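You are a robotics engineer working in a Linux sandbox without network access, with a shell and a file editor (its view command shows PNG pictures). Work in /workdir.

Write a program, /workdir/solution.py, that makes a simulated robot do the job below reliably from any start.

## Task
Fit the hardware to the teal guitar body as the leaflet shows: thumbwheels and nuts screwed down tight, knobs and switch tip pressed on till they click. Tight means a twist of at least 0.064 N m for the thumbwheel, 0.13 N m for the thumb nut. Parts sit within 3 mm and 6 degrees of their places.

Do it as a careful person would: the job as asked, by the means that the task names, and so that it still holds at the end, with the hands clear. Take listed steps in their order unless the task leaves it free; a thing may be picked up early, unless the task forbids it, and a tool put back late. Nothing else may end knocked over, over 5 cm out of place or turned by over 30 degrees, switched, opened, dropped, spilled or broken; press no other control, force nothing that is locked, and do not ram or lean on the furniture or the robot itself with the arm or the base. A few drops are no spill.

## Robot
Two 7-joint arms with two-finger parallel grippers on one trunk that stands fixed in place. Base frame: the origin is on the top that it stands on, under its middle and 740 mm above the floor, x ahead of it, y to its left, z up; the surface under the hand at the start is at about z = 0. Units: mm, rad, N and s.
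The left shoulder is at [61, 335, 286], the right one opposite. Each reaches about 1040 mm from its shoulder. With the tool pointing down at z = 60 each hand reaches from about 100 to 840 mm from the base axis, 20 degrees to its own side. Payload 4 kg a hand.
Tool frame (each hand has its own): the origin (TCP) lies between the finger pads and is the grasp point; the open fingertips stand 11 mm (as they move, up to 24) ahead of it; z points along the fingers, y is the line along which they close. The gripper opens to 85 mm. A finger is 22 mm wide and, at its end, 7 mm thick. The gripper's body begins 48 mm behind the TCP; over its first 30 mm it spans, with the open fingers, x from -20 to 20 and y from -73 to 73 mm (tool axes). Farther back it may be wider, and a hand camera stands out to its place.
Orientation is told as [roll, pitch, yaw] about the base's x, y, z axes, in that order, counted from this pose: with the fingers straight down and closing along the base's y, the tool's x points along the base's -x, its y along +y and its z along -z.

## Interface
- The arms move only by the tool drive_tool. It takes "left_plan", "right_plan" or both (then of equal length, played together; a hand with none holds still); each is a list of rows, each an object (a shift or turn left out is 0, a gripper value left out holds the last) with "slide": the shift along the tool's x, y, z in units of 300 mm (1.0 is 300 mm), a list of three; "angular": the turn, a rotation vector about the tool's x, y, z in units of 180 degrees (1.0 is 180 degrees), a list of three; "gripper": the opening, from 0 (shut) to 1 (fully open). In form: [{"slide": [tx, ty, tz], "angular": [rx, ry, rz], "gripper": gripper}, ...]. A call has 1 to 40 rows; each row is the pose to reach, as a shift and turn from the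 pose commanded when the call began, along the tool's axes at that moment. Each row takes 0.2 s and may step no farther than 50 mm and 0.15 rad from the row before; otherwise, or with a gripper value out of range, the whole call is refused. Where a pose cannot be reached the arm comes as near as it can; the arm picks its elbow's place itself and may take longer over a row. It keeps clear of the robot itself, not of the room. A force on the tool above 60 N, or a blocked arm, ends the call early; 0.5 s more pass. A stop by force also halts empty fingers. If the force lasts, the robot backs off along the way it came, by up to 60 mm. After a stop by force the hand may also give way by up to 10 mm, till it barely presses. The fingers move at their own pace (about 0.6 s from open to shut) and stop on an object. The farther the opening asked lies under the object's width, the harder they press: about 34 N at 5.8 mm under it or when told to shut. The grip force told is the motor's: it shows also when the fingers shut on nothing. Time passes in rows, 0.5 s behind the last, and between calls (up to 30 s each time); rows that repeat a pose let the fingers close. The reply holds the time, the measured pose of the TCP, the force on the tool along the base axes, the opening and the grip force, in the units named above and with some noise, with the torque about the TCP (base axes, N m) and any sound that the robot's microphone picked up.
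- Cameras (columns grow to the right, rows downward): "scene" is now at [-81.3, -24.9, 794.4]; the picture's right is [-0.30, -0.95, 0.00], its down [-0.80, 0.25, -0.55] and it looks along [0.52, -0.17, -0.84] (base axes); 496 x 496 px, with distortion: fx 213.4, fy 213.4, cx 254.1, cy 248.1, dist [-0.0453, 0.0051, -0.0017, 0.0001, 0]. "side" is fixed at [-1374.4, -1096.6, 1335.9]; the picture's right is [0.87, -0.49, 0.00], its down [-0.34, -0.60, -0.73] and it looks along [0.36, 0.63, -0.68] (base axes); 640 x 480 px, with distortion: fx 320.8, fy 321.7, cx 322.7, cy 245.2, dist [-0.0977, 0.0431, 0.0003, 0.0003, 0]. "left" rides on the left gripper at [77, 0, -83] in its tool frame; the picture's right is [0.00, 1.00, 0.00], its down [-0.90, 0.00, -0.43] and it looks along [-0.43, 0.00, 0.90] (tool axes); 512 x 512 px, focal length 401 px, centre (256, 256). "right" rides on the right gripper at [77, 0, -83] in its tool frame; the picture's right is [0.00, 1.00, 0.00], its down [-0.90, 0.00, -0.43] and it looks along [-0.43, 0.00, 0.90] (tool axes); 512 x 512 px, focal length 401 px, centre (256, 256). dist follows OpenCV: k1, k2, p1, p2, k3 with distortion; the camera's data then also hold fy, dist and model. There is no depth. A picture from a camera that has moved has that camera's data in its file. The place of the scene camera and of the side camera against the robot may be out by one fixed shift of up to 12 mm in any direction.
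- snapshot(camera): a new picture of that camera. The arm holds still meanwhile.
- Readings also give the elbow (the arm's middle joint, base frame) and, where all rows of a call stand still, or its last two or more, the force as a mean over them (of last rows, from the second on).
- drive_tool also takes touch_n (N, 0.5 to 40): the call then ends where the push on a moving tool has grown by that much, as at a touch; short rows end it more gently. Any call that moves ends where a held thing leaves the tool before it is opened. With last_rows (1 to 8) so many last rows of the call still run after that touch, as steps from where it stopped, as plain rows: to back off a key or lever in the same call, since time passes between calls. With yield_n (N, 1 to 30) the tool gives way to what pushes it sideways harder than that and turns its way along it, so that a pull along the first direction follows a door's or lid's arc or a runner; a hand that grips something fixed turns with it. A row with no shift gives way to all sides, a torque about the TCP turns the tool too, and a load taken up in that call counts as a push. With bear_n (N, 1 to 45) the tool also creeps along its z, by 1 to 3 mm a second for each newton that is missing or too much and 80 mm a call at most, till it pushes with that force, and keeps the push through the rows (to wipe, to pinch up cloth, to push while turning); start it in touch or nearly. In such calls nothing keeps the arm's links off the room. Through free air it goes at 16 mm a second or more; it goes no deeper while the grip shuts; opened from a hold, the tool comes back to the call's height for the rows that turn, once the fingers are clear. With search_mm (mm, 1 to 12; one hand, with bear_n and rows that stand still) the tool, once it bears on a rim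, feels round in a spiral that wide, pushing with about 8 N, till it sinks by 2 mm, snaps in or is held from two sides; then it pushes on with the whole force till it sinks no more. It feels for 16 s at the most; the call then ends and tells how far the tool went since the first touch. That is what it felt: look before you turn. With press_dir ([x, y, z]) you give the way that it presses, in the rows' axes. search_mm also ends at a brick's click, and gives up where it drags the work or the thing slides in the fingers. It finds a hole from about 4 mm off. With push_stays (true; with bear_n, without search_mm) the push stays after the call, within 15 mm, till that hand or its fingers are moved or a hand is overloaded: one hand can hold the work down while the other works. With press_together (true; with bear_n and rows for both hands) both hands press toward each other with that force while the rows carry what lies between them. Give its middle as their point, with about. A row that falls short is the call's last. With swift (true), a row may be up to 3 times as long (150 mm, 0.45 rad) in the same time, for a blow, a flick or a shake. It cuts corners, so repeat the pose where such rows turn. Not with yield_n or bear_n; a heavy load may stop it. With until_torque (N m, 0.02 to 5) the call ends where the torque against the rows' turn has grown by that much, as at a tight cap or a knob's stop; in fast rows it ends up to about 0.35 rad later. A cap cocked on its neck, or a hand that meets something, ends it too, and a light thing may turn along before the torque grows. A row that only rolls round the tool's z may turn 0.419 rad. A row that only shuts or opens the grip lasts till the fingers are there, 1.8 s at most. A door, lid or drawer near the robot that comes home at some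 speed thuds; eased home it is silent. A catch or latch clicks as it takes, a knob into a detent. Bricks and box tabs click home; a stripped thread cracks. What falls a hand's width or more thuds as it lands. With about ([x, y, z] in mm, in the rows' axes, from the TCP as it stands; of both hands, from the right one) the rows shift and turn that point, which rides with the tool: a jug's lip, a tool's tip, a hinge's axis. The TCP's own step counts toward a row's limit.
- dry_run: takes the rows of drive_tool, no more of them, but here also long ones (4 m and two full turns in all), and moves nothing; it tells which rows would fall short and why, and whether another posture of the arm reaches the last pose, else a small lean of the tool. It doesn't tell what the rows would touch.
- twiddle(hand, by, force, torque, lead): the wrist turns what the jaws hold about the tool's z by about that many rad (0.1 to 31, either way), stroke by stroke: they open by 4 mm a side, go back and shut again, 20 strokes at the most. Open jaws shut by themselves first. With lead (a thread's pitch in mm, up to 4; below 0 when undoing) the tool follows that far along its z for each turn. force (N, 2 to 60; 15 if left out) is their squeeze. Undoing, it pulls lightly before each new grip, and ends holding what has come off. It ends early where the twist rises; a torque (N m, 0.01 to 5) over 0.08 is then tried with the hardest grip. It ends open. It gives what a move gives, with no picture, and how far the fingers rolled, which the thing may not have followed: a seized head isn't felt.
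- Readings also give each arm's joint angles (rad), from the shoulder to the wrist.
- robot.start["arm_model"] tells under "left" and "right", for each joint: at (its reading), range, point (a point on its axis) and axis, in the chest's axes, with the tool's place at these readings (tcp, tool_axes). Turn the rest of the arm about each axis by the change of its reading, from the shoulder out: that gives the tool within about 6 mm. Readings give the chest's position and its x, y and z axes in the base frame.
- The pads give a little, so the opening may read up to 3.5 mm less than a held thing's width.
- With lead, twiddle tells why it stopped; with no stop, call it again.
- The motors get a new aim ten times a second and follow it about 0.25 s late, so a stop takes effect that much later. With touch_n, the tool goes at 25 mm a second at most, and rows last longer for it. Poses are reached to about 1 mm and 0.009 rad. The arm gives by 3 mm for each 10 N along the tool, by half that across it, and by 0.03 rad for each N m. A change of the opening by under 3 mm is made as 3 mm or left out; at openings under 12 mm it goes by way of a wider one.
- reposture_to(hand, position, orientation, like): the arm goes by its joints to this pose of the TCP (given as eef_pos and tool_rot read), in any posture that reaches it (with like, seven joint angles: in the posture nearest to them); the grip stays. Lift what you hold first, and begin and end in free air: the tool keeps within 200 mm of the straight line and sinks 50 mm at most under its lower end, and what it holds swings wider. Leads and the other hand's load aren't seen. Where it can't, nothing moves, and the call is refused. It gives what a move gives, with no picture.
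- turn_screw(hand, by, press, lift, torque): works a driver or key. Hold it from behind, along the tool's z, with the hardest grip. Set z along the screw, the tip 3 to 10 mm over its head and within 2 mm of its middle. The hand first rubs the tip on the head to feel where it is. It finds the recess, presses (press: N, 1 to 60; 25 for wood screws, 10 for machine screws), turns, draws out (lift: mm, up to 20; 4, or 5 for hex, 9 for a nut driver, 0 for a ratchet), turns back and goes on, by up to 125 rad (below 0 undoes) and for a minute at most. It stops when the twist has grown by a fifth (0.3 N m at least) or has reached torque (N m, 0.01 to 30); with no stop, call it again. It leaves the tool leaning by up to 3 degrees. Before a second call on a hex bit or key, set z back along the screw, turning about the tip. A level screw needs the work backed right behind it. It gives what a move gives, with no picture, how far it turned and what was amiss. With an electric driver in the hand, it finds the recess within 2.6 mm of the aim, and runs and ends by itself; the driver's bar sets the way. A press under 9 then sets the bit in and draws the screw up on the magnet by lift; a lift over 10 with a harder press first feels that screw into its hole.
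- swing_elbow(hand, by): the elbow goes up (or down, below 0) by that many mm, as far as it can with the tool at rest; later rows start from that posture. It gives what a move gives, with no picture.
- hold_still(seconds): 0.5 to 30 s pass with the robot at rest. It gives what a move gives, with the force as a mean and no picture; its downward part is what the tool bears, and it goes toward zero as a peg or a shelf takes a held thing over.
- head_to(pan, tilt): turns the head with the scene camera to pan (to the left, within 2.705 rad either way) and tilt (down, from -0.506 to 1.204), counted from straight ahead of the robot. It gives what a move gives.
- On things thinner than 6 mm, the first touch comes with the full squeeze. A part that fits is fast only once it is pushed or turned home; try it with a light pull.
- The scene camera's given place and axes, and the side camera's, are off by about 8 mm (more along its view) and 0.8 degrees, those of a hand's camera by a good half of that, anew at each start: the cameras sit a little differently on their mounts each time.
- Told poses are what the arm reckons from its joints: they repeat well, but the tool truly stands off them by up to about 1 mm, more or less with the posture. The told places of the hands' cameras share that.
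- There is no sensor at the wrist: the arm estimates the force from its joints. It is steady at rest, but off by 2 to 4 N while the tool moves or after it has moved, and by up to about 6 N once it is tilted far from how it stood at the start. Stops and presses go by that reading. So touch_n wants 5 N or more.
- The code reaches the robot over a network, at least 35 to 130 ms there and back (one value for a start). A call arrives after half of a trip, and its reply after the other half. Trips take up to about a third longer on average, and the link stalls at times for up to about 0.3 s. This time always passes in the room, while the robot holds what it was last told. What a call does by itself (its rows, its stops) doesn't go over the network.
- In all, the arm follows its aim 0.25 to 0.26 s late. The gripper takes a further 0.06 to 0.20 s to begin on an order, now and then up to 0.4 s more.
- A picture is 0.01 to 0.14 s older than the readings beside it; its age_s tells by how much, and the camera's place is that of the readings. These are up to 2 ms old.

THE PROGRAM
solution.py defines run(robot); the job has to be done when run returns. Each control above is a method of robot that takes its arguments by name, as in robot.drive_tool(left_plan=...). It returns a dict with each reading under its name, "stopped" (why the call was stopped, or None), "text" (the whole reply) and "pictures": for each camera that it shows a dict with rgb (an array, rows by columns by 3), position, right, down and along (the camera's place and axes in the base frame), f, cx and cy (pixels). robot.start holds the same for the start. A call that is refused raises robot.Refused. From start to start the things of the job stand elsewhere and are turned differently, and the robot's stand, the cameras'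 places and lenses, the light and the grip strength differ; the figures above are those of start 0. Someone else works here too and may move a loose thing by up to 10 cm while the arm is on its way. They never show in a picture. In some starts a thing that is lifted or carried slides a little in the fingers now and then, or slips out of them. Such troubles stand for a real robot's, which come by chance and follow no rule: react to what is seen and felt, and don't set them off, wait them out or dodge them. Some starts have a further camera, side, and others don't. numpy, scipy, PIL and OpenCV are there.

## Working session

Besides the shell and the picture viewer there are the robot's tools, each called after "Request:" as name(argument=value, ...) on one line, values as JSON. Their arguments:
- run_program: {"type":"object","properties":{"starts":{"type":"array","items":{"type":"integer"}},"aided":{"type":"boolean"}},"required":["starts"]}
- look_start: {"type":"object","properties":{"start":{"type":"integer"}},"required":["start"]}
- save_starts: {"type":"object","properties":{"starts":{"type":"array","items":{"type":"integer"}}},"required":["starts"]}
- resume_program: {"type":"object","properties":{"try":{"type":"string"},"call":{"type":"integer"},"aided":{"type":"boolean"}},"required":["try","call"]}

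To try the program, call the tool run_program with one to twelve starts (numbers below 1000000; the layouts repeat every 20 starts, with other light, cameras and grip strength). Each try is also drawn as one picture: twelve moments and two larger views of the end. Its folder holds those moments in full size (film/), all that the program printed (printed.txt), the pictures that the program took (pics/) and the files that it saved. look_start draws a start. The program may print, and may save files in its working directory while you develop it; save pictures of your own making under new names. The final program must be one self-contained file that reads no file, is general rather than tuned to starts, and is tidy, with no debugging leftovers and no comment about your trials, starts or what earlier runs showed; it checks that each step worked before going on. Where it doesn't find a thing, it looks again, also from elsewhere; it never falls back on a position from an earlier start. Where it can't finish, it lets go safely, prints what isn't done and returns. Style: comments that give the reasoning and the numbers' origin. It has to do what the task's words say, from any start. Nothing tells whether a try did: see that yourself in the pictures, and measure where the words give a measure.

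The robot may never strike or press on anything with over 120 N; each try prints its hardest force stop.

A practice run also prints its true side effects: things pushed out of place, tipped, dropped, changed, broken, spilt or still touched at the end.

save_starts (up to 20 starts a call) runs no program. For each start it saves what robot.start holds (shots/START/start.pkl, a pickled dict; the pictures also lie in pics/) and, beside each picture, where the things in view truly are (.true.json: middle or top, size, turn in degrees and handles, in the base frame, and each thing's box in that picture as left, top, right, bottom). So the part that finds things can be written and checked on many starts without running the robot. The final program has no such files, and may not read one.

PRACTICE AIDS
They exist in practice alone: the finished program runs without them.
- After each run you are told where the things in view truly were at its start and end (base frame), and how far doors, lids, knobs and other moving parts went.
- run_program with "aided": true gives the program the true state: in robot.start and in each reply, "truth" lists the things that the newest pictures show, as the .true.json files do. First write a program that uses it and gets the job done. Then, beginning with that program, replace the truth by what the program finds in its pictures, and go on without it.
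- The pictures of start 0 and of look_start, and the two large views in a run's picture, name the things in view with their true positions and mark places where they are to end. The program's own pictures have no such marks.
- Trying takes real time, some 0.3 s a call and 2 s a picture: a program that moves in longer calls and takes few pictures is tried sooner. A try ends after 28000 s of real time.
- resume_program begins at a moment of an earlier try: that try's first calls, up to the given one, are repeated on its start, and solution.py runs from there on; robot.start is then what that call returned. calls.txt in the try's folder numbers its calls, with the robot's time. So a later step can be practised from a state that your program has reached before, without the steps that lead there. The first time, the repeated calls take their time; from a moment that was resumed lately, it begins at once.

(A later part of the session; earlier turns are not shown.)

Request:
run_program(starts=[60,61,63,65,66,68,70,72,73,74,75,76])

```text
start 60: the program ran to its end; ended at 2564 s after 1435 calls; force stops 0; side effects: none; picture: runs/022_start60/film.png
truly, at the start (base frame, mm): tailpiece spacer middle [461.0, 319.0, 6.0], turned -39.0 degrees; tailpiece spacer middle [205.0, 312.0, 6.0], turned -163.0 degrees; guitar bridge middle [140.0, 172.0, 7.0], turned 22.0 degrees; tailpiece middle [505.0, 156.0, 8.0], turned -102.0 degrees; neck pickup middle [247.0, -450.0, 13.0], turned 56.0 degrees; pickup ring middle [276.0, -547.0, 6.0], turned -90.0 degrees; bridge pickup middle [363.0, -374.0, 13.0], turned -17.0 degrees; pickup ring middle [425.0, -483.0, 6.0], turned 90.0 degrees; pickguard middle [540.0, -418.0, 14.0], turned -88.0 degrees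; switch ring middle [543.0, -519.0, 14.0], turned -88.0 degrees; thumbwheel middle [352.0, 159.0, 6.0], turned -35.0 degrees; thumbwheel middle [357.0, 286.0, 6.0], turned 158.0 degrees; thumb nut middle [252.0, 211.0, 8.0], turned -153.0 degrees; thumb nut middle [402.0, 160.0, 8.0], turned -138.0 degrees; volume knob middle [236.0, 141.0, 10.0], turned 156.0 degrees; volume knob middle [561.0, 224.0, 8.0], turned 147.0 degrees
truly, at the end (base frame, mm): tailpiece spacer middle [308.0, 4.0, 50.0], turned 177.0 degrees; guitar bridge middle [348.0, -46.0, 63.0], turned -90.0 degrees; tailpiece middle [350.0, 3.0, 60.0], turned 90.0 degrees; neck pickup middle [349.0, -185.0, 45.0], turned 90.0 degrees; pickup ring middle [350.0, -184.0, 50.0], turned -90.0 degrees; bridge pickup middle [348.0, -88.0, 45.0], turned 90.0 degrees; pickup ring middle [348.0, -87.0, 50.0], turned -90.0 degrees; pickguard middle [275.0, -169.0, 54.0], turned -90.0 degrees; switch ring middle [433.0, -240.0, 48.0], turned -56.0 degrees; thumbwheel middle [312.0, -47.0, 52.0], turned -31.0 degrees; thumb nut middle [390.0, 3.0, 72.0], turned 138.0 degrees; thumb nut middle [308.0, 3.0, 72.0], turned -163.0 degrees; volume knob middle [251.0, -75.0, 56.0], turned 140.0 degrees; volume knob middle [233.0, -25.0, 56.0], turned 102.0 degrees; tone knob middle [281.0, 60.0, 56.0], turned 117.0 degrees; tone knob middle [243.0, 25.0, 56.0], turned 93.0 degrees
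All parts are fitted.

start 61: the program ran to its end; ended at 4415 s after 2998 calls; force stops 0; side effects: none; picture: runs/022_start61/film.png
truly, at the start (base frame, mm): guitar bridge middle [440.0, 170.0, 9.0], turned -109.0 degrees; tailpiece middle [203.0, 175.0, 8.0], turned 172.0 degrees; neck pickup middle [271.0, -475.0, 13.0], turned -104.0 degrees; pickup ring middle [291.0, -402.0, 6.0], turned -90.0 degrees; bridge pickup middle [92.0, -441.0, 11.0], turned -162.0 degrees; pickup ring middle [573.0, -462.0, 4.0], turned 19.0 degrees; pickguard middle [416.0, -463.0, 16.0], turned -99.0 degrees; switch ring middle [399.0, -562.0, 16.0], turned -99.0 degrees; thumbwheel middle [325.0, 233.0, 6.0], turned -139.0 degrees; thumbwheel middle [349.0, 329.0, 6.0], turned 127.0 degrees; thumb nut middle [587.0, 180.0, 6.0], turned -2.0 degrees; thumb nut middle [522.0, 266.0, 7.0], turned 39.0 degrees; volume knob middle [354.0, 149.0, 10.0], turned -90.0 degrees; volume knob middle [260.0, 329.0, 10.0], turned -27.0 degrees; tone knob middle [269.0, 277.0, 10.0], turned 88.0 degrees; tone knob middle [414.0, 256.0, 10.0], turned 14.0 degrees
truly, at the end (base frame, mm): guitar bridge middle [348.0, -44.0, 63.0], turned -90.0 degrees; tailpiece middle [348.0, 6.0, 60.0], turned 90.0 degrees; neck pickup middle [349.0, -182.0, 45.0], turned -89.0 degrees; pickup ring middle [349.0, -182.0, 50.0], turned -89.0 degrees; bridge pickup middle [349.0, -84.0, 45.0], turned -90.0 degrees; pickup ring middle [350.0, -85.0, 50.0], turned 91.0 degrees; pickguard middle [277.0, -166.0, 54.0], turned -90.0 degrees; switch ring middle [435.0, -236.0, 48.0], turned -37.0 degrees; thumbwheel middle [311.0, -44.0, 52.0], turned -154.0 degrees; thumb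 nut middle [307.0, 6.0, 72.0], turned -125.0 degrees; thumb nut middle [389.0, 7.0, 72.0], turned -12.0 degrees; volume knob middle [250.0, -73.0, 56.0], turned -89.0 degrees; volume knob middle [232.0, -23.0, 56.0], turned -56.0 degrees; tone knob middle [241.0, 27.0, 56.0], turned 89.0 degrees; tone knob middle [279.0, 63.0, 56.0], turned 15.0 degrees; valve cage middle [301.0, 650.0, 114.0], turned -90.0 degrees
Trying again: the right arm was stopped on its way: stopped in row 7 (right hand): the held thing left the tool; the commanded pose is now the measured one.
Trying again: the right arm was stopped on its way: stopped in row 8 (right hand): the held thing left the tool; the commanded pose is now the measured one.
Trying again: the right arm was stopped: stopped in row 3 (right hand): the held thing left the tool; the commanded pose is now the measured one.
Trying again: the pickup ring does not go onto its seat.
Trying again: the fingers shut to 5 mm on a pickup ring of 48 mm.
Trying again: the left arm was stopped: stopped in row 3 (left hand): the held thing left the tool; the commanded pose is now the measured one.
Trying again: the right arm was stopped: stopped in row 3 (right hand): the held thing left the tool; the commanded pose is now the measured one.
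gave up the pickup ring does not end up fitted
Not done: pickup ring, pickup ring, pickguard, switch ring, switch tip, tone knob, tone knob, volume knob, volume knob.
Not done: pickup ring.

start 63: the program ran to its end; ended at 3248 s after 1775 calls; force stops 0; side effects: none; picture: runs/022_start63/film.png
truly, at the start (base frame, mm): tailpiece spacer middle [484.0, 308.0, 6.0], turned 162.0 degrees; guitar bridge middle [265.0, 296.0, 9.0], turned -117.0 degrees; tailpiece middle [365.0, 261.0, 8.0], turned -41.0 degrees; neck pickup middle [409.0, -336.0, 13.0], turned 89.0 degrees; pickup ring middle [317.0, -252.0, 6.0], turned -71.0 degrees; bridge pickup middle [135.0, -242.0, 11.0], turned 70.0 degrees; pickup ring middle [207.0, -363.0, 6.0], turned -33.0 degrees; pickguard middle [486.0, -312.0, 16.0], turned -87.0 degrees; switch ring middle [492.0, -413.0, 16.0], turned -87.0 degrees; thumbwheel middle [409.0, 428.0, 6.0], turned -55.0 degrees; thumbwheel middle [481.0, 252.0, 6.0], turned 11.0 degrees; thumb nut middle [584.0, 337.0, 6.0], turned 16.0 degrees; thumb nut middle [239.0, 368.0, 8.0], turned 2.0 degrees; volume knob middle [527.0, 331.0, 9.0], turned -153.0 degrees; volume knob middle [110.0, 200.0, 8.0], turned 134.0 degrees; tone knob middle [163.0, 244.0, 8.0], turned -90.0 degrees
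truly, at the end (base frame, mm): guitar bridge middle [348.0, 54.0, 63.0], turned 90.0 degrees; tailpiece middle [347.0, 103.0, 60.0], turned -91.0 degrees; neck pickup middle [349.0, -84.0, 45.0], turned -90.0 degrees; pickup ring middle [347.0, 12.0, 50.0], turned -90.0 degrees; bridge pickup middle [347.0, 13.0, 45.0], turned 90.0 degrees; pickup ring middle [349.0, -85.0, 50.0], turned -90.0 degrees; pickguard middle [275.0, -69.0, 54.0], turned -90.0 degrees; switch ring middle [432.0, -139.0, 48.0], turned -42.0 degrees; thumbwheel middle [311.0, 53.0, 52.0], turned -11.0 degrees; thumb nut middle [306.0, 103.0, 72.0], turned -47.0 degrees; thumb nut middle [388.0, 104.0, 72.0], turned -26.0 degrees; volume knob middle [231.0, 75.0, 56.0], turned -123.0 degrees; volume knob middle [250.0, 25.0, 56.0], turned 150.0 degrees; tone knob middle [241.0, 125.0, 56.0], turned -89.0 degrees; tone knob middle [279.0, 160.0, 56.0], turned -69.0 degrees; valve cage middle [301.0, 750.0, 114.0], turned -90.0 degrees
Trying again: the right arm was stopped on its way: stopped in row 5 (right hand): the held thing left the tool; the commanded pose is now the measured one.
The neck pickup is not at [ 408. -404.]; looking for it.
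Trying again: the left arm was stopped on its way: stopped in row 23 (left hand): the held thing left the tool; the commanded pose is now the measured one.
Trying again: the right arm was stopped on its way: stopped in row 12 (right hand): the held thing left the tool; the commanded pose is now the measured one.
All parts are fitted.

start 65: the program ran to its end; ended at 3135 s after 2104 calls; force stops 0; side effects: none; picture: runs/022_start65/film.png
truly, at the start (base frame, mm): tailpiece spacer middle [423.0, 336.0, 6.0], turned -27.0 degrees; tailpiece spacer middle [294.0, 307.0, 6.0], turned 124.0 degrees; guitar bridge middle [349.0, 248.0, 9.0], turned -101.0 degrees; tailpiece middle [505.0, 240.0, 8.0], turned 97.0 degrees; neck pickup middle [147.0, -251.0, 11.0], turned -176.0 degrees; pickup ring middle [292.0, -249.0, 6.0], turned -90.0 degrees; bridge pickup middle [309.0, -338.0, 13.0], turned 129.0 degrees; pickup ring middle [598.0, -279.0, 4.0], turned -78.0 degrees; pickguard middle [472.0, -322.0, 16.0], turned -91.0 degrees; switch ring middle [470.0, -423.0, 16.0], turned -91.0 degrees; thumbwheel middle [574.0, 285.0, 4.0], turned -30.0 degrees; thumbwheel middle [422.0, 226.0, 6.0], turned 94.0 degrees; thumb nut middle [429.0, 375.0, 8.0], turned 84.0 degrees; thumb nut middle [290.0, 418.0, 8.0], turned 108.0 degrees; volume knob middle [104.0, 241.0, 8.0], turned -114.0 degrees; volume knob middle [524.0, 369.0, 9.0], turned 124.0 degrees
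truly, at the end (base frame, mm): tailpiece spacer middle [307.0, 103.0, 50.0], turned 112.0 degrees; guitar bridge middle [348.0, 53.0, 59.0], turned 90.0 degrees; tailpiece middle [348.0, 104.0, 60.0], turned 90.0 degrees; neck pickup middle [349.0, -86.0, 45.0], turned 90.0 degrees; pickup ring middle [347.0, 12.0, 50.0], turned -90.0 degrees; bridge pickup middle [348.0, 12.0, 45.0], turned 90.0 degrees; pickup ring middle [349.0, -85.0, 50.0], turned 90.0 degrees; pickguard middle [275.0, -70.0, 54.0], turned -90.0 degrees; switch ring middle [433.0, -140.0, 48.0], turned -45.0 degrees; thumbwheel middle [311.0, 53.0, 52.0], turned -35.0 degrees; thumb nut middle [307.0, 103.0, 72.0], turned 18.0 degrees; thumb nut middle [389.0, 103.0, 72.0], turned 70.0 degrees; volume knob middle [232.0, 75.0, 56.0], turned -23.0 degrees; volume knob middle [250.0, 25.0, 56.0], turned 64.0 degrees; tone knob middle [242.0, 125.0, 56.0], turned -120.0 degrees; tone knob middle [280.0, 160.0, 56.0], turned 70.0 degrees
The thumbwheel is not at [573. 285.]; looking for it.
Trying again: the left arm was stopped on its way: stopped in row 15 (left hand): the held thing left the tool; the commanded pose is now the measured one.
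Trying again: the left arm was stopped: stopped in row 3 (left hand): the held thing left the tool; the commanded pose is now the measured one.
Trying again: no hand had room to take a thumbwheel.
Trying again: no hand had room to take a thumbwheel.
Trying again: no hand had room to take a thumbwheel.
Trying again: no hand had room to take a thumbwheel.
Trying again: no hand had room to take a thumbwheel.
Trying again: no hand had room to take a thumbwheel.
Trying again: no hand had room to take a thumbwheel.
Trying again: no hand had room to take a thumbwheel.
Trying again: no hand had room to take a thumbwheel.
Trying again: no hand had room to take a thumbwheel.
Trying again: no hand had room to take a thumbwheel.
gave up no hand had room to take a thumbwheel
Not done: thumbwheel, bridge, spacer, spacer, tailpiece, thumb nut, thumb nut, bridge pickup, neck pickup, pickup ring, pickup ring, pickguard, switch ring, switch tip, tone knob, tone knob, volume knob, volume knob.
Trying again: neither hand gets over the switch tip.
The switch tip is not at [ 435. -139.]; looking for it.
Not done: thumbwheel.

start 66: the program ran to its end; ended at 2838 s after 1669 calls; force stops 0; side effects: none; picture: runs/022_start66/film.png
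truly, at the start (base frame, mm): tailpiece spacer middle [477.0, 304.0, 6.0], turned -16.0 degrees; guitar bridge middle [146.0, 124.0, 7.0], turned 162.0 degrees; tailpiece middle [629.0, 220.0, 6.0], turned 177.0 degrees; neck pickup middle [249.0, -378.0, 13.0], turned -168.0 degrees; pickup ring middle [415.0, -386.0, 6.0], turned 55.0 degrees; bridge pickup middle [269.0, -528.0, 13.0], turned 71.0 degrees; pickup ring middle [426.0, -499.0, 6.0], turned 170.0 degrees; pickguard middle [578.0, -402.0, 14.0], turned -111.0 degrees; switch ring middle [541.0, -496.0, 14.0], turned -111.0 degrees; thumbwheel middle [521.0, 226.0, 5.0], turned 116.0 degrees; thumbwheel middle [360.0, 128.0, 6.0], turned 178.0 degrees; thumb nut middle [168.0, 254.0, 6.0], turned -7.0 degrees; thumb nut middle [511.0, 160.0, 8.0], turned -17.0 degrees; volume knob middle [238.0, 218.0, 10.0], turned -73.0 degrees; volume knob middle [328.0, 288.0, 10.0], turned 162.0 degrees; tone knob middle [205.0, 141.0, 10.0], turned 98.0 degrees
truly, at the end (base frame, mm): guitar bridge middle [350.0, -46.0, 63.0], turned 90.0 degrees; tailpiece middle [350.0, 3.0, 60.0], turned 90.0 degrees; neck pickup middle [350.0, -184.0, 45.0], turned -90.0 degrees; pickup ring middle [349.0, -184.0, 50.0], turned 90.0 degrees; bridge pickup middle [350.0, -88.0, 45.0], turned -90.0 degrees; pickup ring middle [349.0, -87.0, 50.0], turned -90.0 degrees; pickguard middle [276.0, -169.0, 54.0], turned -90.0 degrees; switch ring middle [433.0, -239.0, 48.0], turned -66.0 degrees; thumb nut middle [390.0, 4.0, 72.0], turned 4.0 degrees; thumb nut middle [308.0, 4.0, 72.0], turned 1.0 degrees; volume knob middle [251.0, -74.0, 56.0], turned -88.0 degrees; volume knob middle [233.0, -24.0, 56.0], turned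 164.0 degrees; tone knob middle [243.0, 26.0, 56.0], turned 84.0 degrees; tone knob middle [281.0, 61.0, 56.0], turned -14.0 degrees; switch tip middle [433.0, -239.0, 63.0], turned 97.0 degrees; valve cage middle [301.0, 650.0, 114.0], turned -90.0 degrees
Trying again: the left arm was stopped on its way: stopped in row 4 (left hand): the held thing left the tool; the commanded pose is now the measured one.
Trying again: the pickup ring has left the fingers.
Trying again: no hand had room to take a pickup ring.
Trying again: no hand had room to take a pickup ring.
All parts are fitted.

start 68: the program ran to its end; ended at 2458 s after 1423 calls; force stops 0; side effects: none; picture: runs/022_start68/film.png
truly, at the start (base frame, mm): tailpiece spacer middle [560.0, 144.0, 4.0], turned 100.0 degrees; tailpiece spacer middle [353.0, 341.0, 6.0], turned -117.0 degrees; guitar bridge middle [154.0, 211.0, 8.0], turned 62.0 degrees; tailpiece middle [379.0, 145.0, 8.0], turned 85.0 degrees; neck pickup middle [197.0, -382.0, 13.0], turned 90.0 degrees; pickup ring middle [504.0, -578.0, 4.0], turned -87.0 degrees; bridge pickup middle [201.0, -513.0, 13.0], turned -131.0 degrees; pickup ring middle [329.0, -472.0, 6.0], turned 108.0 degrees; pickguard middle [518.0, -396.0, 15.0], turned -62.0 degrees; switch ring middle [564.0, -486.0, 14.0], turned -62.0 degrees; thumbwheel middle [285.0, 196.0, 6.0], turned 175.0 degrees; thumbwheel middle [237.0, 179.0, 6.0], turned 129.0 degrees; thumb nut middle [508.0, 204.0, 8.0], turned 43.0 degrees; thumb nut middle [466.0, 213.0, 8.0], turned -34.0 degrees; volume knob middle [104.0, 44.0, 8.0], turned 97.0 degrees; volume knob middle [400.0, 265.0, 10.0], turned -11.0 degrees
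truly, at the end (base frame, mm): tailpiece spacer middle [390.0, 3.0, 50.0], turned -21.0 degrees; tailpiece spacer middle [308.0, 4.0, 50.0], turned 155.0 degrees; guitar bridge middle [349.0, -46.0, 63.0], turned 90.0 degrees; tailpiece middle [349.0, 4.0, 60.0], turned 90.0 degrees; neck pickup middle [349.0, -185.0, 45.0], turned 90.0 degrees; pickup ring middle [348.0, -86.0, 50.0], turned 91.0 degrees; bridge pickup middle [348.0, -87.0, 45.0], turned 91.0 degrees; pickup ring middle [349.0, -184.0, 50.0], turned 90.0 degrees; pickguard middle [275.0, -169.0, 54.0], turned -90.0 degrees; switch ring middle [433.0, -239.0, 48.0], turned -17.0 degrees; thumbwheel middle [312.0, -46.0, 52.0], turned 164.0 degrees; thumbwheel middle [386.0, -46.0, 52.0], turned 102.0 degrees; thumb nut middle [308.0, 4.0, 72.0], turned -21.0 degrees; thumb nut middle [390.0, 4.0, 72.0], turned -90.0 degrees; volume knob middle [233.0, -24.0, 56.0], turned 110.0 degrees; volume knob middle [251.0, -74.0, 56.0], turned -12.0 degrees
All parts are fitted.

start 70: the program ran to its end; ended at 2602 s after 1487 calls; force stops 0; side effects: none; picture: runs/022_start70/film.png
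truly, at the start (base frame, mm): guitar bridge middle [246.0, 96.0, 9.0], turned -99.0 degrees; tailpiece middle [484.0, 258.0, 8.0], turned -59.0 degrees; neck pickup middle [182.0, -418.0, 13.0], turned 60.0 degrees; pickup ring middle [287.0, -418.0, 6.0], turned -84.0 degrees; bridge pickup middle [149.0, -580.0, 13.0], turned 162.0 degrees; pickup ring middle [363.0, -552.0, 6.0], turned 39.0 degrees; pickguard middle [476.0, -440.0, 15.0], turned -87.0 degrees; switch ring middle [481.0, -541.0, 14.0], turned -87.0 degrees; thumbwheel middle [321.0, 102.0, 6.0], turned 137.0 degrees; thumb nut middle [15.0, 270.0, 6.0], turned -170.0 degrees; thumb nut middle [95.0, 70.0, 6.0], turned -112.0 degrees; volume knob middle [486.0, 173.0, 8.0], turned 170.0 degrees; tone knob middle [323.0, 273.0, 10.0], turned 44.0 degrees; tone knob middle [431.0, 152.0, 10.0], turned 103.0 degrees; leaflet middle [576.0, -150.0, 133.0], turned -90.0 degrees; parts rest middle [478.0, -471.0, 10.0], turned -87.0 degrees
truly, at the end (base frame, mm): tailpiece spacer middle [258.0, -47.0, 50.0], turned 144.0 degrees; guitar bridge middle [300.0, -98.0, 63.0], turned -90.0 degrees; tailpiece middle [299.0, -48.0, 60.0], turned -90.0 degrees; neck pickup middle [300.0, -235.0, 45.0], turned 90.0 degrees; pickup ring middle [300.0, -235.0, 50.0], turned -89.0 degrees; bridge pickup middle [299.0, -139.0, 45.0], turned -90.0 degrees; pickup ring middle [299.0, -139.0, 50.0], turned 90.0 degrees; pickguard middle [226.0, -220.0, 54.0], turned -89.0 degrees; switch ring middle [384.0, -291.0, 48.0], turned -28.0 degrees; thumbwheel middle [262.0, -98.0, 52.0], turned 74.0 degrees; thumb nut middle [340.0, -48.0, 72.0], turned -41.0 degrees; thumb nut middle [258.0, -48.0, 72.0], turned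 -159.0 degrees; volume knob middle [201.0, -126.0, 56.0], turned 113.0 degrees; volume knob middle [183.0, -76.0, 56.0], turned -78.0 degrees; tone knob middle [231.0, 9.0, 56.0], turned 164.0 degrees; tone knob middle [193.0, -26.0, 56.0], turned 103.0 degrees
Trying again: the right arm was stopped on its way: stopped in row 1 (right hand): the held thing left the tool; the commanded pose is now the measured one.
Trying again: the right arm was stopped on its way: stopped in row 13 (right hand): the held thing left the tool; the commanded pose is now the measured one.
All parts are fitted.

start 72: the program ran to its end; ended at 2726 s after 1603 calls; force stops 0; side effects: none; picture: runs/022_start72/film.png
truly, at the start (base frame, mm): tailpiece spacer middle [375.0, 14.0, 6.0], turned 137.0 degrees; tailpiece spacer middle [78.0, -55.0, 4.0], turned 8.0 degrees; guitar bridge middle [281.0, 57.0, 9.0], turned -91.0 degrees; tailpiece middle [74.0, 126.0, 6.0], turned 47.0 degrees; neck pickup middle [274.0, -695.0, 13.0], turned -165.0 degrees; pickup ring middle [101.0, -580.0, 5.0], turned 58.0 degrees; bridge pickup middle [282.0, -574.0, 13.0], turned -36.0 degrees; pickup ring middle [578.0, -582.0, 4.0], turned 33.0 degrees; pickguard middle [412.0, -600.0, 16.0], turned -113.0 degrees; switch ring middle [373.0, -693.0, 16.0], turned -113.0 degrees; thumbwheel middle [334.0, -22.0, 6.0], turned 32.0 degrees; thumbwheel middle [15.0, -77.0, 4.0], turned -105.0 degrees; thumb nut middle [335.0, 128.0, 8.0], turned -153.0 degrees; thumb nut middle [192.0, 96.0, 8.0], turned 70.0 degrees; volume knob middle [423.0, -18.0, 10.0], turned -175.0 degrees; volume knob middle [409.0, 99.0, 10.0], turned -135.0 degrees
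truly, at the end (base frame, mm): tailpiece spacer middle [259.0, -147.0, 50.0], turned 126.0 degrees; guitar bridge middle [300.0, -196.0, 63.0], turned -90.0 degrees; tailpiece middle [300.0, -146.0, 60.0], turned -90.0 degrees; neck pickup middle [300.0, -335.0, 45.0], turned -90.0 degrees; pickup ring middle [300.0, -335.0, 50.0], turned 89.0 degrees; bridge pickup middle [299.0, -237.0, 45.0], turned 90.0 degrees; pickup ring middle [300.0, -237.0, 50.0], turned -90.0 degrees; pickguard middle [226.0, -318.0, 54.0], turned -90.0 degrees; switch ring middle [383.0, -389.0, 48.0], turned -84.0 degrees; thumbwheel middle [262.0, -196.0, 52.0], turned 65.0 degrees; thumb nut middle [340.0, -146.0, 72.0], turned 166.0 degrees; thumb nut middle [258.0, -146.0, 72.0], turned 21.0 degrees; volume knob middle [183.0, -174.0, 56.0], turned -178.0 degrees; volume knob middle [201.0, -224.0, 56.0], turned 179.0 degrees; tone knob middle [231.0, -89.0, 56.0], turned -108.0 degrees; tone knob middle [193.0, -124.0, 56.0], turned -105.0 degrees
The thumb nut is not at [335. 129.]; looking for it.
Trying again: the right arm was stopped on its way: stopped in row 6 (right hand): the held thing left the tool; the commanded pose is now the measured one.
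All parts are fitted.

start 73: the program ran to its end; ended at 2470 s after 1457 calls; force stops 0; side effects: none; picture: runs/022_start73/film.png
truly, at the start (base frame, mm): tailpiece spacer middle [481.0, 215.0, 6.0], turned 132.0 degrees; guitar bridge middle [311.0, 72.0, 9.0], turned 140.0 degrees; tailpiece middle [417.0, 50.0, 8.0], turned -90.0 degrees; neck pickup middle [327.0, -629.0, 13.0], turned -152.0 degrees; pickup ring middle [92.0, -573.0, 4.0], turned 143.0 degrees; pickup ring middle [550.0, -699.0, 4.0], turned -153.0 degrees; pickguard middle [502.0, -483.0, 16.0], turned -76.0 degrees; switch ring middle [526.0, -581.0, 16.0], turned -76.0 degrees; thumbwheel middle [176.0, 32.0, 5.0], turned 141.0 degrees; thumbwheel middle [147.0, 92.0, 4.0], turned 134.0 degrees; thumb nut middle [582.0, 93.0, 6.0], turned 164.0 degrees; thumb nut middle [421.0, 232.0, 8.0], turned -18.0 degrees; volume knob middle [211.0, 228.0, 10.0], turned 89.0 degrees; volume knob middle [538.0, 67.0, 8.0], turned 102.0 degrees; tone knob middle [448.0, 142.0, 10.0], turned 169.0 degrees; tone knob middle [362.0, 190.0, 10.0], turned -59.0 degrees
truly, at the end (base frame, mm): tailpiece spacer middle [307.0, -98.0, 50.0], turned -22.0 degrees; guitar bridge middle [349.0, -147.0, 63.0], turned 90.0 degrees; tailpiece middle [349.0, -97.0, 60.0], turned -90.0 degrees; neck pickup middle [350.0, -286.0, 45.0], turned -90.0 degrees; pickup ring middle [349.0, -285.0, 50.0], turned -90.0 degrees; bridge pickup middle [348.0, -189.0, 45.0], turned 90.0 degrees; pickup ring middle [349.0, -188.0, 50.0], turned -90.0 degrees; pickguard middle [275.0, -269.0, 54.0], turned -90.0 degrees; switch ring middle [434.0, -340.0, 48.0], turned -76.0 degrees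; thumbwheel middle [312.0, -148.0, 52.0], turned 99.0 degrees; thumb nut middle [308.0, -98.0, 72.0], turned 139.0 degrees; thumb nut middle [390.0, -97.0, 72.0], turned 32.0 degrees; volume knob middle [233.0, -126.0, 56.0], turned 74.0 degrees; volume knob middle [251.0, -176.0, 56.0], turned 29.0 degrees; tone knob middle [280.0, -41.0, 56.0], turned 112.0 degrees; tone knob middle [243.0, -76.0, 56.0], turned -58.0 degrees
The tone knob is not at [448. 142.]; looking for it.
All parts are fitted.

start 74: the program ran to its end; ended at 2616 s after 1471 calls; force stops 0; side effects: none; picture: runs/022_start74/film.png
truly, at the start (base frame, mm): guitar bridge middle [113.0, 116.0, 8.0], turned -97.0 degrees; tailpiece middle [240.0, 60.0, 8.0], turned 22.0 degrees; neck pickup middle [219.0, -668.0, 13.0], turned 143.0 degrees; pickup ring middle [304.0, -682.0, 6.0], turned 4.0 degrees; bridge pickup middle [163.0, -523.0, 13.0], turned 90.0 degrees; pickup ring middle [279.0, -523.0, 6.0], turned -149.0 degrees; pickguard middle [423.0, -538.0, 16.0], turned -84.0 degrees; switch ring middle [434.0, -638.0, 16.0], turned -84.0 degrees; thumbwheel middle [345.0, 38.0, 6.0], turned 166.0 degrees; thumbwheel middle [362.0, 193.0, 6.0], turned 131.0 degrees; thumb nut middle [100.0, 57.0, 6.0], turned -35.0 degrees; thumb nut middle [412.0, 65.0, 8.0], turned 178.0 degrees; volume knob middle [536.0, 116.0, 8.0], turned 115.0 degrees; volume knob middle [172.0, 56.0, 10.0], turned 19.0 degrees; tone knob middle [400.0, 141.0, 10.0], turned 157.0 degrees; tone knob middle [542.0, 23.0, 8.0], turned -79.0 degrees
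truly, at the end (base frame, mm): tailpiece spacer middle [258.0, -147.0, 50.0], turned 51.0 degrees; guitar bridge middle [299.0, -197.0, 63.0], turned 90.0 degrees; tailpiece middle [300.0, -146.0, 60.0], turned -90.0 degrees; neck pickup middle [299.0, -334.0, 45.0], turned -90.0 degrees; pickup ring middle [299.0, -238.0, 50.0], turned 90.0 degrees; bridge pickup middle [299.0, -237.0, 45.0], turned -90.0 degrees; pickup ring middle [298.0, -335.0, 50.0], turned -90.0 degrees; pickguard middle [226.0, -318.0, 54.0], turned -90.0 degrees; switch ring middle [382.0, -390.0, 48.0], turned -69.0 degrees; thumbwheel middle [262.0, -197.0, 52.0], turned 128.0 degrees; thumb nut middle [258.0, -147.0, 72.0], turned 156.0 degrees; volume knob middle [201.0, -225.0, 56.0], turned 73.0 degrees; volume knob middle [183.0, -175.0, 56.0], turned 20.0 degrees; tone knob middle [231.0, -90.0, 56.0], turned 99.0 degrees; tone knob middle [193.0, -125.0, 56.0], turned -125.0 degrees; switch tip middle [383.0, -390.0, 63.0], turned -82.0 degrees
All parts are fitted.

start 75: the program ran to its end; ended at 2635 s after 1557 calls; force stops 0; side effects: none; picture: runs/022_start75/film.png
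truly, at the start (base frame, mm): tailpiece spacer middle [425.0, 376.0, 6.0], turned 21.0 degrees; guitar bridge middle [138.0, 133.0, 8.0], turned 105.0 degrees; tailpiece middle [177.0, 334.0, 8.0], turned -170.0 degrees; neck pickup middle [358.0, -341.0, 13.0], turned -147.0 degrees; pickup ring middle [197.0, -304.0, 6.0], turned 13.0 degrees; bridge pickup middle [523.0, -455.0, 13.0], turned 94.0 degrees; pickup ring middle [332.0, -476.0, 5.0], turned -47.0 degrees; pickguard middle [451.0, -273.0, 16.0], turned -93.0 degrees; switch ring middle [446.0, -374.0, 16.0], turned -93.0 degrees; thumbwheel middle [257.0, 249.0, 6.0], turned 37.0 degrees; thumbwheel middle [461.0, 315.0, 6.0], turned -43.0 degrees; thumb nut middle [257.0, 355.0, 8.0], turned -148.0 degrees; thumb nut middle [521.0, 262.0, 7.0], turned 19.0 degrees; volume knob middle [448.0, 248.0, 10.0], turned -64.0 degrees; volume knob middle [365.0, 434.0, 10.0], turned -6.0 degrees; tone knob middle [392.0, 297.0, 10.0], turned 153.0 degrees
truly, at the end (base frame, mm): tailpiece spacer middle [308.0, 104.0, 50.0], turned -23.0 degrees; guitar bridge middle [349.0, 54.0, 63.0], turned 90.0 degrees; tailpiece middle [349.0, 104.0, 60.0], turned 90.0 degrees; neck pickup middle [348.0, -85.0, 45.0], turned -90.0 degrees; pickup ring middle [349.0, 12.0, 50.0], turned -90.0 degrees; bridge pickup middle [349.0, 13.0, 45.0], turned -90.0 degrees; pickup ring middle [348.0, -85.0, 50.0], turned 89.0 degrees; pickguard middle [275.0, -69.0, 54.0], turned -90.0 degrees; switch ring middle [433.0, -139.0, 48.0], turned -63.0 degrees; thumbwheel middle [311.0, 53.0, 52.0], turned -21.0 degrees; thumb nut middle [307.0, 103.0, 72.0], turned -173.0 degrees; thumb nut middle [389.0, 104.0, 72.0],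 turned -116.0 degrees; volume knob middle [250.0, 25.0, 56.0], turned -124.0 degrees; volume knob middle [232.0, 75.0, 56.0], turned 9.0 degrees; tone knob middle [280.0, 160.0, 56.0], turned 155.0 degrees; tone knob middle [242.0, 125.0, 56.0], turned 100.0 degrees
Trying again: the left arm was stopped on its way: stopped in row 8 (left hand): the held thing left the tool; the commanded pose is now the measured one.
Trying again: the right arm was stopped on its way: stopped in row 8 (right hand): the held thing left the tool; the commanded pose is now the measured one.
Trying again: no hand had room to take a switch tip.
The switch tip is not at [575. 244.]; looking for it.
Trying again: neither hand gets over the switch tip.
All parts are fitted.

start 76: the program ran to its end; ended at 2421 s after 1424 calls; force stops 0; side effects: none; picture: runs/022_start76/film.png
truly, at the start (base frame, mm): tailpiece spacer middle [325.0, 433.0, 6.0], turned 0.0 degrees; tailpiece spacer middle [380.0, 307.0, 6.0], turned 18.0 degrees; guitar bridge middle [177.0, 235.0, 8.0], turned 86.0 degrees; tailpiece middle [429.0, 247.0, 8.0], turned -83.0 degrees; neck pickup middle [386.0, -275.0, 13.0], turned 4.0 degrees; pickup ring middle [658.0, -351.0, 4.0], turned 24.0 degrees; bridge pickup middle [138.0, -246.0, 11.0], turned 11.0 degrees; pickup ring middle [318.0, -398.0, 6.0], turned 171.0 degrees; pickguard middle [483.0, -294.0, 16.0], turned -90.0 degrees; switch ring middle [483.0, -395.0, 16.0], turned -90.0 degrees; thumbwheel middle [152.0, 337.0, 4.0], turned 1.0 degrees; thumb nut middle [538.0, 276.0, 6.0], turned 140.0 degrees; thumb nut middle [361.0, 358.0, 8.0], turned -164.0 degrees; volume knob middle [370.0, 410.0, 10.0], turned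 -33.0 degrees; volume knob middle [302.0, 248.0, 10.0], turned 179.0 degrees; tone knob middle [204.0, 312.0, 10.0], turned 91.0 degrees
truly, at the end (base frame, mm): tailpiece spacer middle [307.0, 104.0, 50.0], turned 18.0 degrees; guitar bridge middle [348.0, 54.0, 63.0], turned 90.0 degrees; tailpiece middle [349.0, 103.0, 60.0], turned -90.0 degrees; neck pickup middle [349.0, -84.0, 45.0], turned 90.0 degrees; pickup ring middle [349.0, -84.0, 50.0], turned 90.0 degrees; bridge pickup middle [348.0, 13.0, 45.0], turned -90.0 degrees; pickup ring middle [349.0, 12.0, 50.0], turned -90.0 degrees; pickguard middle [276.0, -69.0, 54.0], turned -89.0 degrees; switch ring middle [433.0, -140.0, 48.0], turned -45.0 degrees; thumbwheel middle [311.0, 53.0, 52.0], turned -135.0 degrees; thumb nut middle [389.0, 103.0, 72.0], turned 41.0 degrees; thumb nut middle [307.0, 103.0, 72.0], turned 101.0 degrees; volume knob middle [232.0, 75.0, 56.0], turned -92.0 degrees; volume knob middle [250.0, 25.0, 56.0], turned 180.0 degrees; tone knob middle [242.0, 125.0, 56.0], turned 91.0 degrees; tone knob middle [280.0, 160.0, 56.0], turned -8.0 degrees
All parts are fitted.
```

```bash
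cd /workdir; cat dev/flip23.txt; cat dev/case.sh; for s in 60 61 63 65 66 68 70 72 73 74 75 76; do tail -1 runs/022_start$s/log.txt; done; dev/case.sh 022_start65 "thumbwheel" 120 190 | head -150
```

```text
L0
   thumbwheel flipped: l6.8 r6.2/0.9 r4.6 r3.5/1.08 l1.3 (165s)
   thumb nut flipped: l6.8 r6.2/0.75 r4.6 r3.5/0.96 l1.1 (140s)
   bridge pickup inverted: l5.9/0.15 l5.9 l5.9 l5.9 l5.9 l5.9 l5.9 l5.9 l5.9 l5.9 l5.9 l5.9 l5.9 l5.9 l5.9 l5.9 l5.9 l5.9 l5.9 l5.9 l5.9 l5.9 l5.9 l5.9 l5.9 l5.9 l5.9 l5.9 l5.9 l5.9 l5.9 l5.9 l5.9 l6.5/-0.3 FAILED no move (518s)
   neck pickup lying: r4.4/-0.3 l3.4/0.84 r0.3 (10s)
   pickup ring lying: r0.1 r1.5 (1s)
#!/bin/bash
# case.sh RUN_START kind [lines] [width]: the log from the first drop of that kind
awk -v k="=== DROP $2" 'index($0,k){p=1} p' /workdir/runs/$1/log.txt | grep -v -E "dry run|touch_n|by way of|swing_elbow|--- |TROUBLE the .* dropped|held |body off| above | eased " | head -n ${3:-20} | cut -c1-${4:-170}
  2564 #175 END cpu 71.38 MB 278
  4415 #361 END cpu 370.98 MB 292
  3248 #208 END cpu 109.16 MB 273
  3135 #283 END cpu 238.48 MB 349
  2838 #204 END cpu 487.74 MB 274
  2458 #171 END cpu 84.3 MB 261
  2602 #178 END cpu 141.29 MB 273
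  2726 #192 END cpu 142.53 MB 282
  2470 #177 END cpu 73.02 MB 285
  2616 #176 END cpu 122.37 MB 284
  2635 #187 END cpu 92.01 MB 268
  2421 #170 END cpu 78.52 MB 272
```

```bash
cd /workdir; ls -la --time-style=full-iso runs/022_start*/log.txt | awk '{print $7,$9}'; grep -v -E "dry run|touch_n|by way of|swing_elbow|held |body off| above | eased |found " runs/022_start65/log.txt | head -75 | cut -c1-210
```

```text
01:06:51.731803146 runs/022_start60/log.txt
01:45:48.730784941 runs/022_start61/log.txt
01:21:56.172845752 runs/022_start63/log.txt
01:14:32.452678139 runs/022_start65/log.txt
01:21:19.386722967 runs/022_start66/log.txt
01:08:13.834689834 runs/022_start68/log.txt
01:10:41.574696065 runs/022_start70/log.txt
01:13:11.526702390 runs/022_start72/log.txt
01:07:51.502688892 runs/022_start73/log.txt
01:11:28.178698031 runs/022_start74/log.txt
01:10:42.790696116 runs/022_start75/log.txt
01:06:48.150686220 runs/022_start76/log.txt
   166 #25 calibrated right [2.89 2.02 1.41] [-0.1  -0.02  0.29] [349.36  12.51  45.88] -89.94 0.95 8
   231 #33 calibrated left [-3.73 -3.56  5.26] [-0.41  0.07 -0.01] [348.39  12.69  45.85] -89.83 0.93 8
   231 #33 --- thumbwheel [-41. -37.   2.]
   231 #33 move thumbwheel left cost 1.06 w 19.16 lean 0.0 from [572.99 284.82   4.  ] to [311.27  53.58  47.85]
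   274 #35 loose thumbwheel at [572.98 285.95   4.02] off [-0.01  1.13  0.02] -0.0 match 0.43 paint 1.0
   284 #37 seek thumbwheel [(0.94, 574.0, 337.0, 5.0, 0), (0.84, 573.0, 337.0, 5.0, 15), (0.47, 383.0, 241.0, 5.0, 0)]
   284 #37 --- thumbwheel [-41. -37.   2.]
   284 #37 move thumbwheel left cost 1.0 w 19.16 lean 0.0 from [573.93 336.53   4.  ] to [311.27  53.58  47.85]
   299 #39 loose thumbwheel at [573.51 336.5    3.86] off [-0.42 -0.02 -0.14] -0.0 match 0.82 paint 1.0
   303 #39 down 0.35 [-0.01 -0.1   0.35] lift 1.8
   306 #39 shut 18.4 of 19.16 moved [-0.11 -0.    0.35] lift 2.0
   325 #41 seek thumbwheel [(0.44, 383.0, 242.0, 5.0, 0), (0.43, 356.0, 210.0, 5.0, 0), (0.41, 357.0, 208.0, 9.0, 24)]
   346 #45 seek thumbwheel [(0.66, 356.0, 210.0, 5.0, 0), (0.65, 356.0, 210.0, 5.0, 0), (0.53, 356.0, 209.0, 8.0, 20)]
   355 #45 --- thumbwheel [-41. -37.   2.]
   355 #45 move thumbwheel left cost 3.01 w 19.16 lean -0.3 from [421.89 226.28   6.  ] to [311.27  53.58  47.85]
   374 #47 loose thumbwheel at [421.35 226.95   6.22] off [-0.54  0.67  0.22] -0.0 match 0.81 paint 1.0
   377 #47 down -0.18 [-0.16  0.05 -0.18] lift 1.7
   381 #47 shut 17.3 of 19.16 moved [0.54 0.35 1.42] lift 3.7
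   397 #49 seek thumbwheel [(0.92, 422.0, 223.0, 5.0, 0), (0.83, 422.0, 223.0, 6.0, 0), (0.55, 358.0, 245.0, 11.0, 90)]
   401 #49 --- thumbwheel [-41. -37.   2.]
   401 #49 move thumbwheel left cost 2.56 w 19.16 lean 0.0 from [421.51 222.88   6.  ] to [311.27  53.58  47.85]
   417 #51 loose thumbwheel at [421.17 222.96   5.7 ] off [-0.34  0.08 -0.3 ] -0.0 match 0.88 paint 1.0
   421 #51 down -0.58 [ 0.93  0.04 -0.58] lift 0.4
   424 #51 shut 18.7 of 19.16 moved [0.73 0.14 0.02] lift 0.1
   446 #53 lowered [  0.    -0.02 -12.67] 0.36 depth 12.67 force [-1.6  0.6  0.8] lift -1.5
   459 #55 seat thumbwheel off [ 0.05 -0.03  4.69] angle 0.0 match [0.76 0.71]
   459 #55 --- thumbwheel [-41. -37.   2.]
   469 #57 seat thumbwheel off [0.16 0.15 4.89] angle 0.0 match [0.72 0.74]
   497 #57        twiddle {'hand': 'left', 'by': 6.283185307179586, 'lead': 1.0, 'force': 25, 'torque': 0.1} -> None | fingers rolled: 6.283 / strokes: 3
   498 #57 twiddled 6.28 None off [ 0.89 -0.35 -0.06] way 4.89 width 28.4 F [-1.8 -0.3  1.4]
   530 #57        twiddle {'hand': 'left', 'by': 6.283185307179586, 'lead': 1.0, 'force': 25, 'torque': 0.1} -> None | fingers rolled: 6.283 / strokes: 3
   531 #57 twiddled 6.28 None off [ 0.49 -0.65 -1.96] way 4.89 width 28.8 F [-0.5  0.2  0.6]
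   563 #57        twiddle {'hand': 'left', 'by': 6.283185307179586, 'lead': 1.0, 'force': 25, 'torque': 0.1} -> None | fingers rolled: 6.283 / strokes: 3
   564 #57 twiddled 6.28 None off [ 0.49 -0.35 -2.86] way 4.89 width 27.5 F [-2.9  1.1  0.7]
   596 #57        twiddle {'hand': 'left', 'by': 6.283185307179586, 'lead': 1.0, 'force': 25, 'torque': 0.1} -> None | fingers rolled: 6.283 / strokes: 3
   598 #57 twiddled 6.28 None off [ 0.49 -0.65 -2.86] way 4.89 width 28.1 F [-0.8  1.3  1.9]
   630 #57        twiddle {'hand': 'left', 'by': 6.283185307179586, 'lead': 1.0, 'force': 25, 'torque': 0.1} -> None | fingers rolled: 6.283 / strokes: 3
   631 #57 twiddled 6.28 None off [ 0.49 -0.75 -6.26] way 4.89 width 27.5 F [-1.2  1.7  0.5]
   664 #57        twiddle {'hand': 'left', 'by': 6.283185307179586, 'lead': 1.0, 'force': 25, 'torque': 0.1} -> None | fingers rolled: 6.283 / strokes: 3
   665 #57 twiddled 6.28 None off [ 0.69 -0.65 -5.76] way 4.89 width 27.5 F [-1.4 -0.1  1.6]
   677 #57        twiddle {'hand': 'left', 'by': 6.283185307179586, 'lead': 1.0, 'force': 25, 'torque': 0.1} -> the twist at the wrist rose to the torque asked for | fingers rolled: 0.035 / strokes: 2 / stopped
   678 #57 twiddled 0.04 the twist at the wrist rose to the torque asked for off [ 0.09  0.05 -4.86] way 4.89 width 27.5 F [-2.2  1.2  0.1]
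   699 #57        twiddle {'hand': 'left', 'by': 6.283185307179586, 'lead': 1.0, 'force': 25, 'torque': 0.1} -> the twist at the wrist rose to the torque asked for | fingers rolled: 0.035 / strokes: 2 / stopped
   700 #57 twiddled 0.04 the twist at the wrist rose to the torque asked for off [ 0.19 -0.05 -5.06] way 4.89 width 28.1 F [0.2 1.6 0.2]
   712 #59 seat thumbwheel off [0.06 0.06 0.02] angle 0.0 match [0.72 0.65]
   712 #59 --- thumbwheel [-41.  37.   2.]
   754 #66 loose thumbwheel at [355.77 209.63   5.65] off [-0.41 -0.11 -0.35] -0.0 match 0.71 paint 1.0
   754 #66 TROUBLE no hand had room to take a thumbwheel
   758 #66 --- thumbwheel [-41.  37.   2.]
   804 #73 loose thumbwheel at [355.93 209.71   5.76] off [0.16 0.08 0.11] -0.0 match 0.71 paint 1.0
   804 #73 TROUBLE no hand had room to take a thumbwheel
   809 #73 --- thumbwheel [-41.  37.   2.]
   853 #80 loose thumbwheel at [356.2  209.64   6.36] off [ 0.27 -0.08  0.61] -0.0 match 0.68 paint 1.0
   853 #80 TROUBLE no hand had room to take a thumbwheel
   857 #80 --- thumbwheel [-41.  37.   2.]
   903 #87 loose thumbwheel at [355.84 209.66   5.66] off [-0.36  0.02 -0.71] 0.0 match 0.71 paint 1.0
   903 #87 TROUBLE no hand had room to take a thumbwheel
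   908 #87 --- thumbwheel [-41.  37.   2.]
   956 #94 loose thumbwheel at [355.91 209.65   5.75] off [ 0.07 -0.02  0.1 ] 0.0 match 0.71 paint 1.0
   956 #94 TROUBLE no hand had room to take a thumbwheel
   961 #94 --- thumbwheel [-41.  37.   2.]
  1005 #101 loose thumbwheel at [355.88 209.57   6.16] off [-0.03 -0.07  0.4 ] 0.0 match 0.71 paint 1.0
  1005 #101 TROUBLE no hand had room to take a thumbwheel
  1010 #101 --- thumbwheel [-41.  37.   2.]
  1055 #108 loose thumbwheel at [355.55 209.8    5.35] off [-0.33  0.23 -0.81] 0.0 match 0.73 paint 1.0
  1055 #108 TROUBLE no hand had room to take a thumbwheel
  1059 #108 --- thumbwheel [-41.  37.   2.]
  1106 #115 loose thumbwheel at [356.09 209.44   6.37] off [ 0.54 -0.37  1.02] -0.0 match 0.7 paint 1.0
  1106 #115 TROUBLE no hand had room to take a thumbwheel
  1111 #115 --- thumbwheel [-41.  37.   2.]
  1156 #122 loose thumbwheel at [355.42 209.58   4.94] off [-0.68  0.14 -1.43] 0.0 match 0.7 paint 1.0
  1156 #122 TROUBLE no hand had room to take a thumbwheel
  1161 #122 --- thumbwheel [-41.  37.   2.]
  1212 #129 loose thumbwheel at [355.47 209.79   5.29] off [0.06 0.21 0.35] 0.0 match 0.71 paint 1.0
  1212 #129 TROUBLE no hand had room to take a thumbwheel
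```

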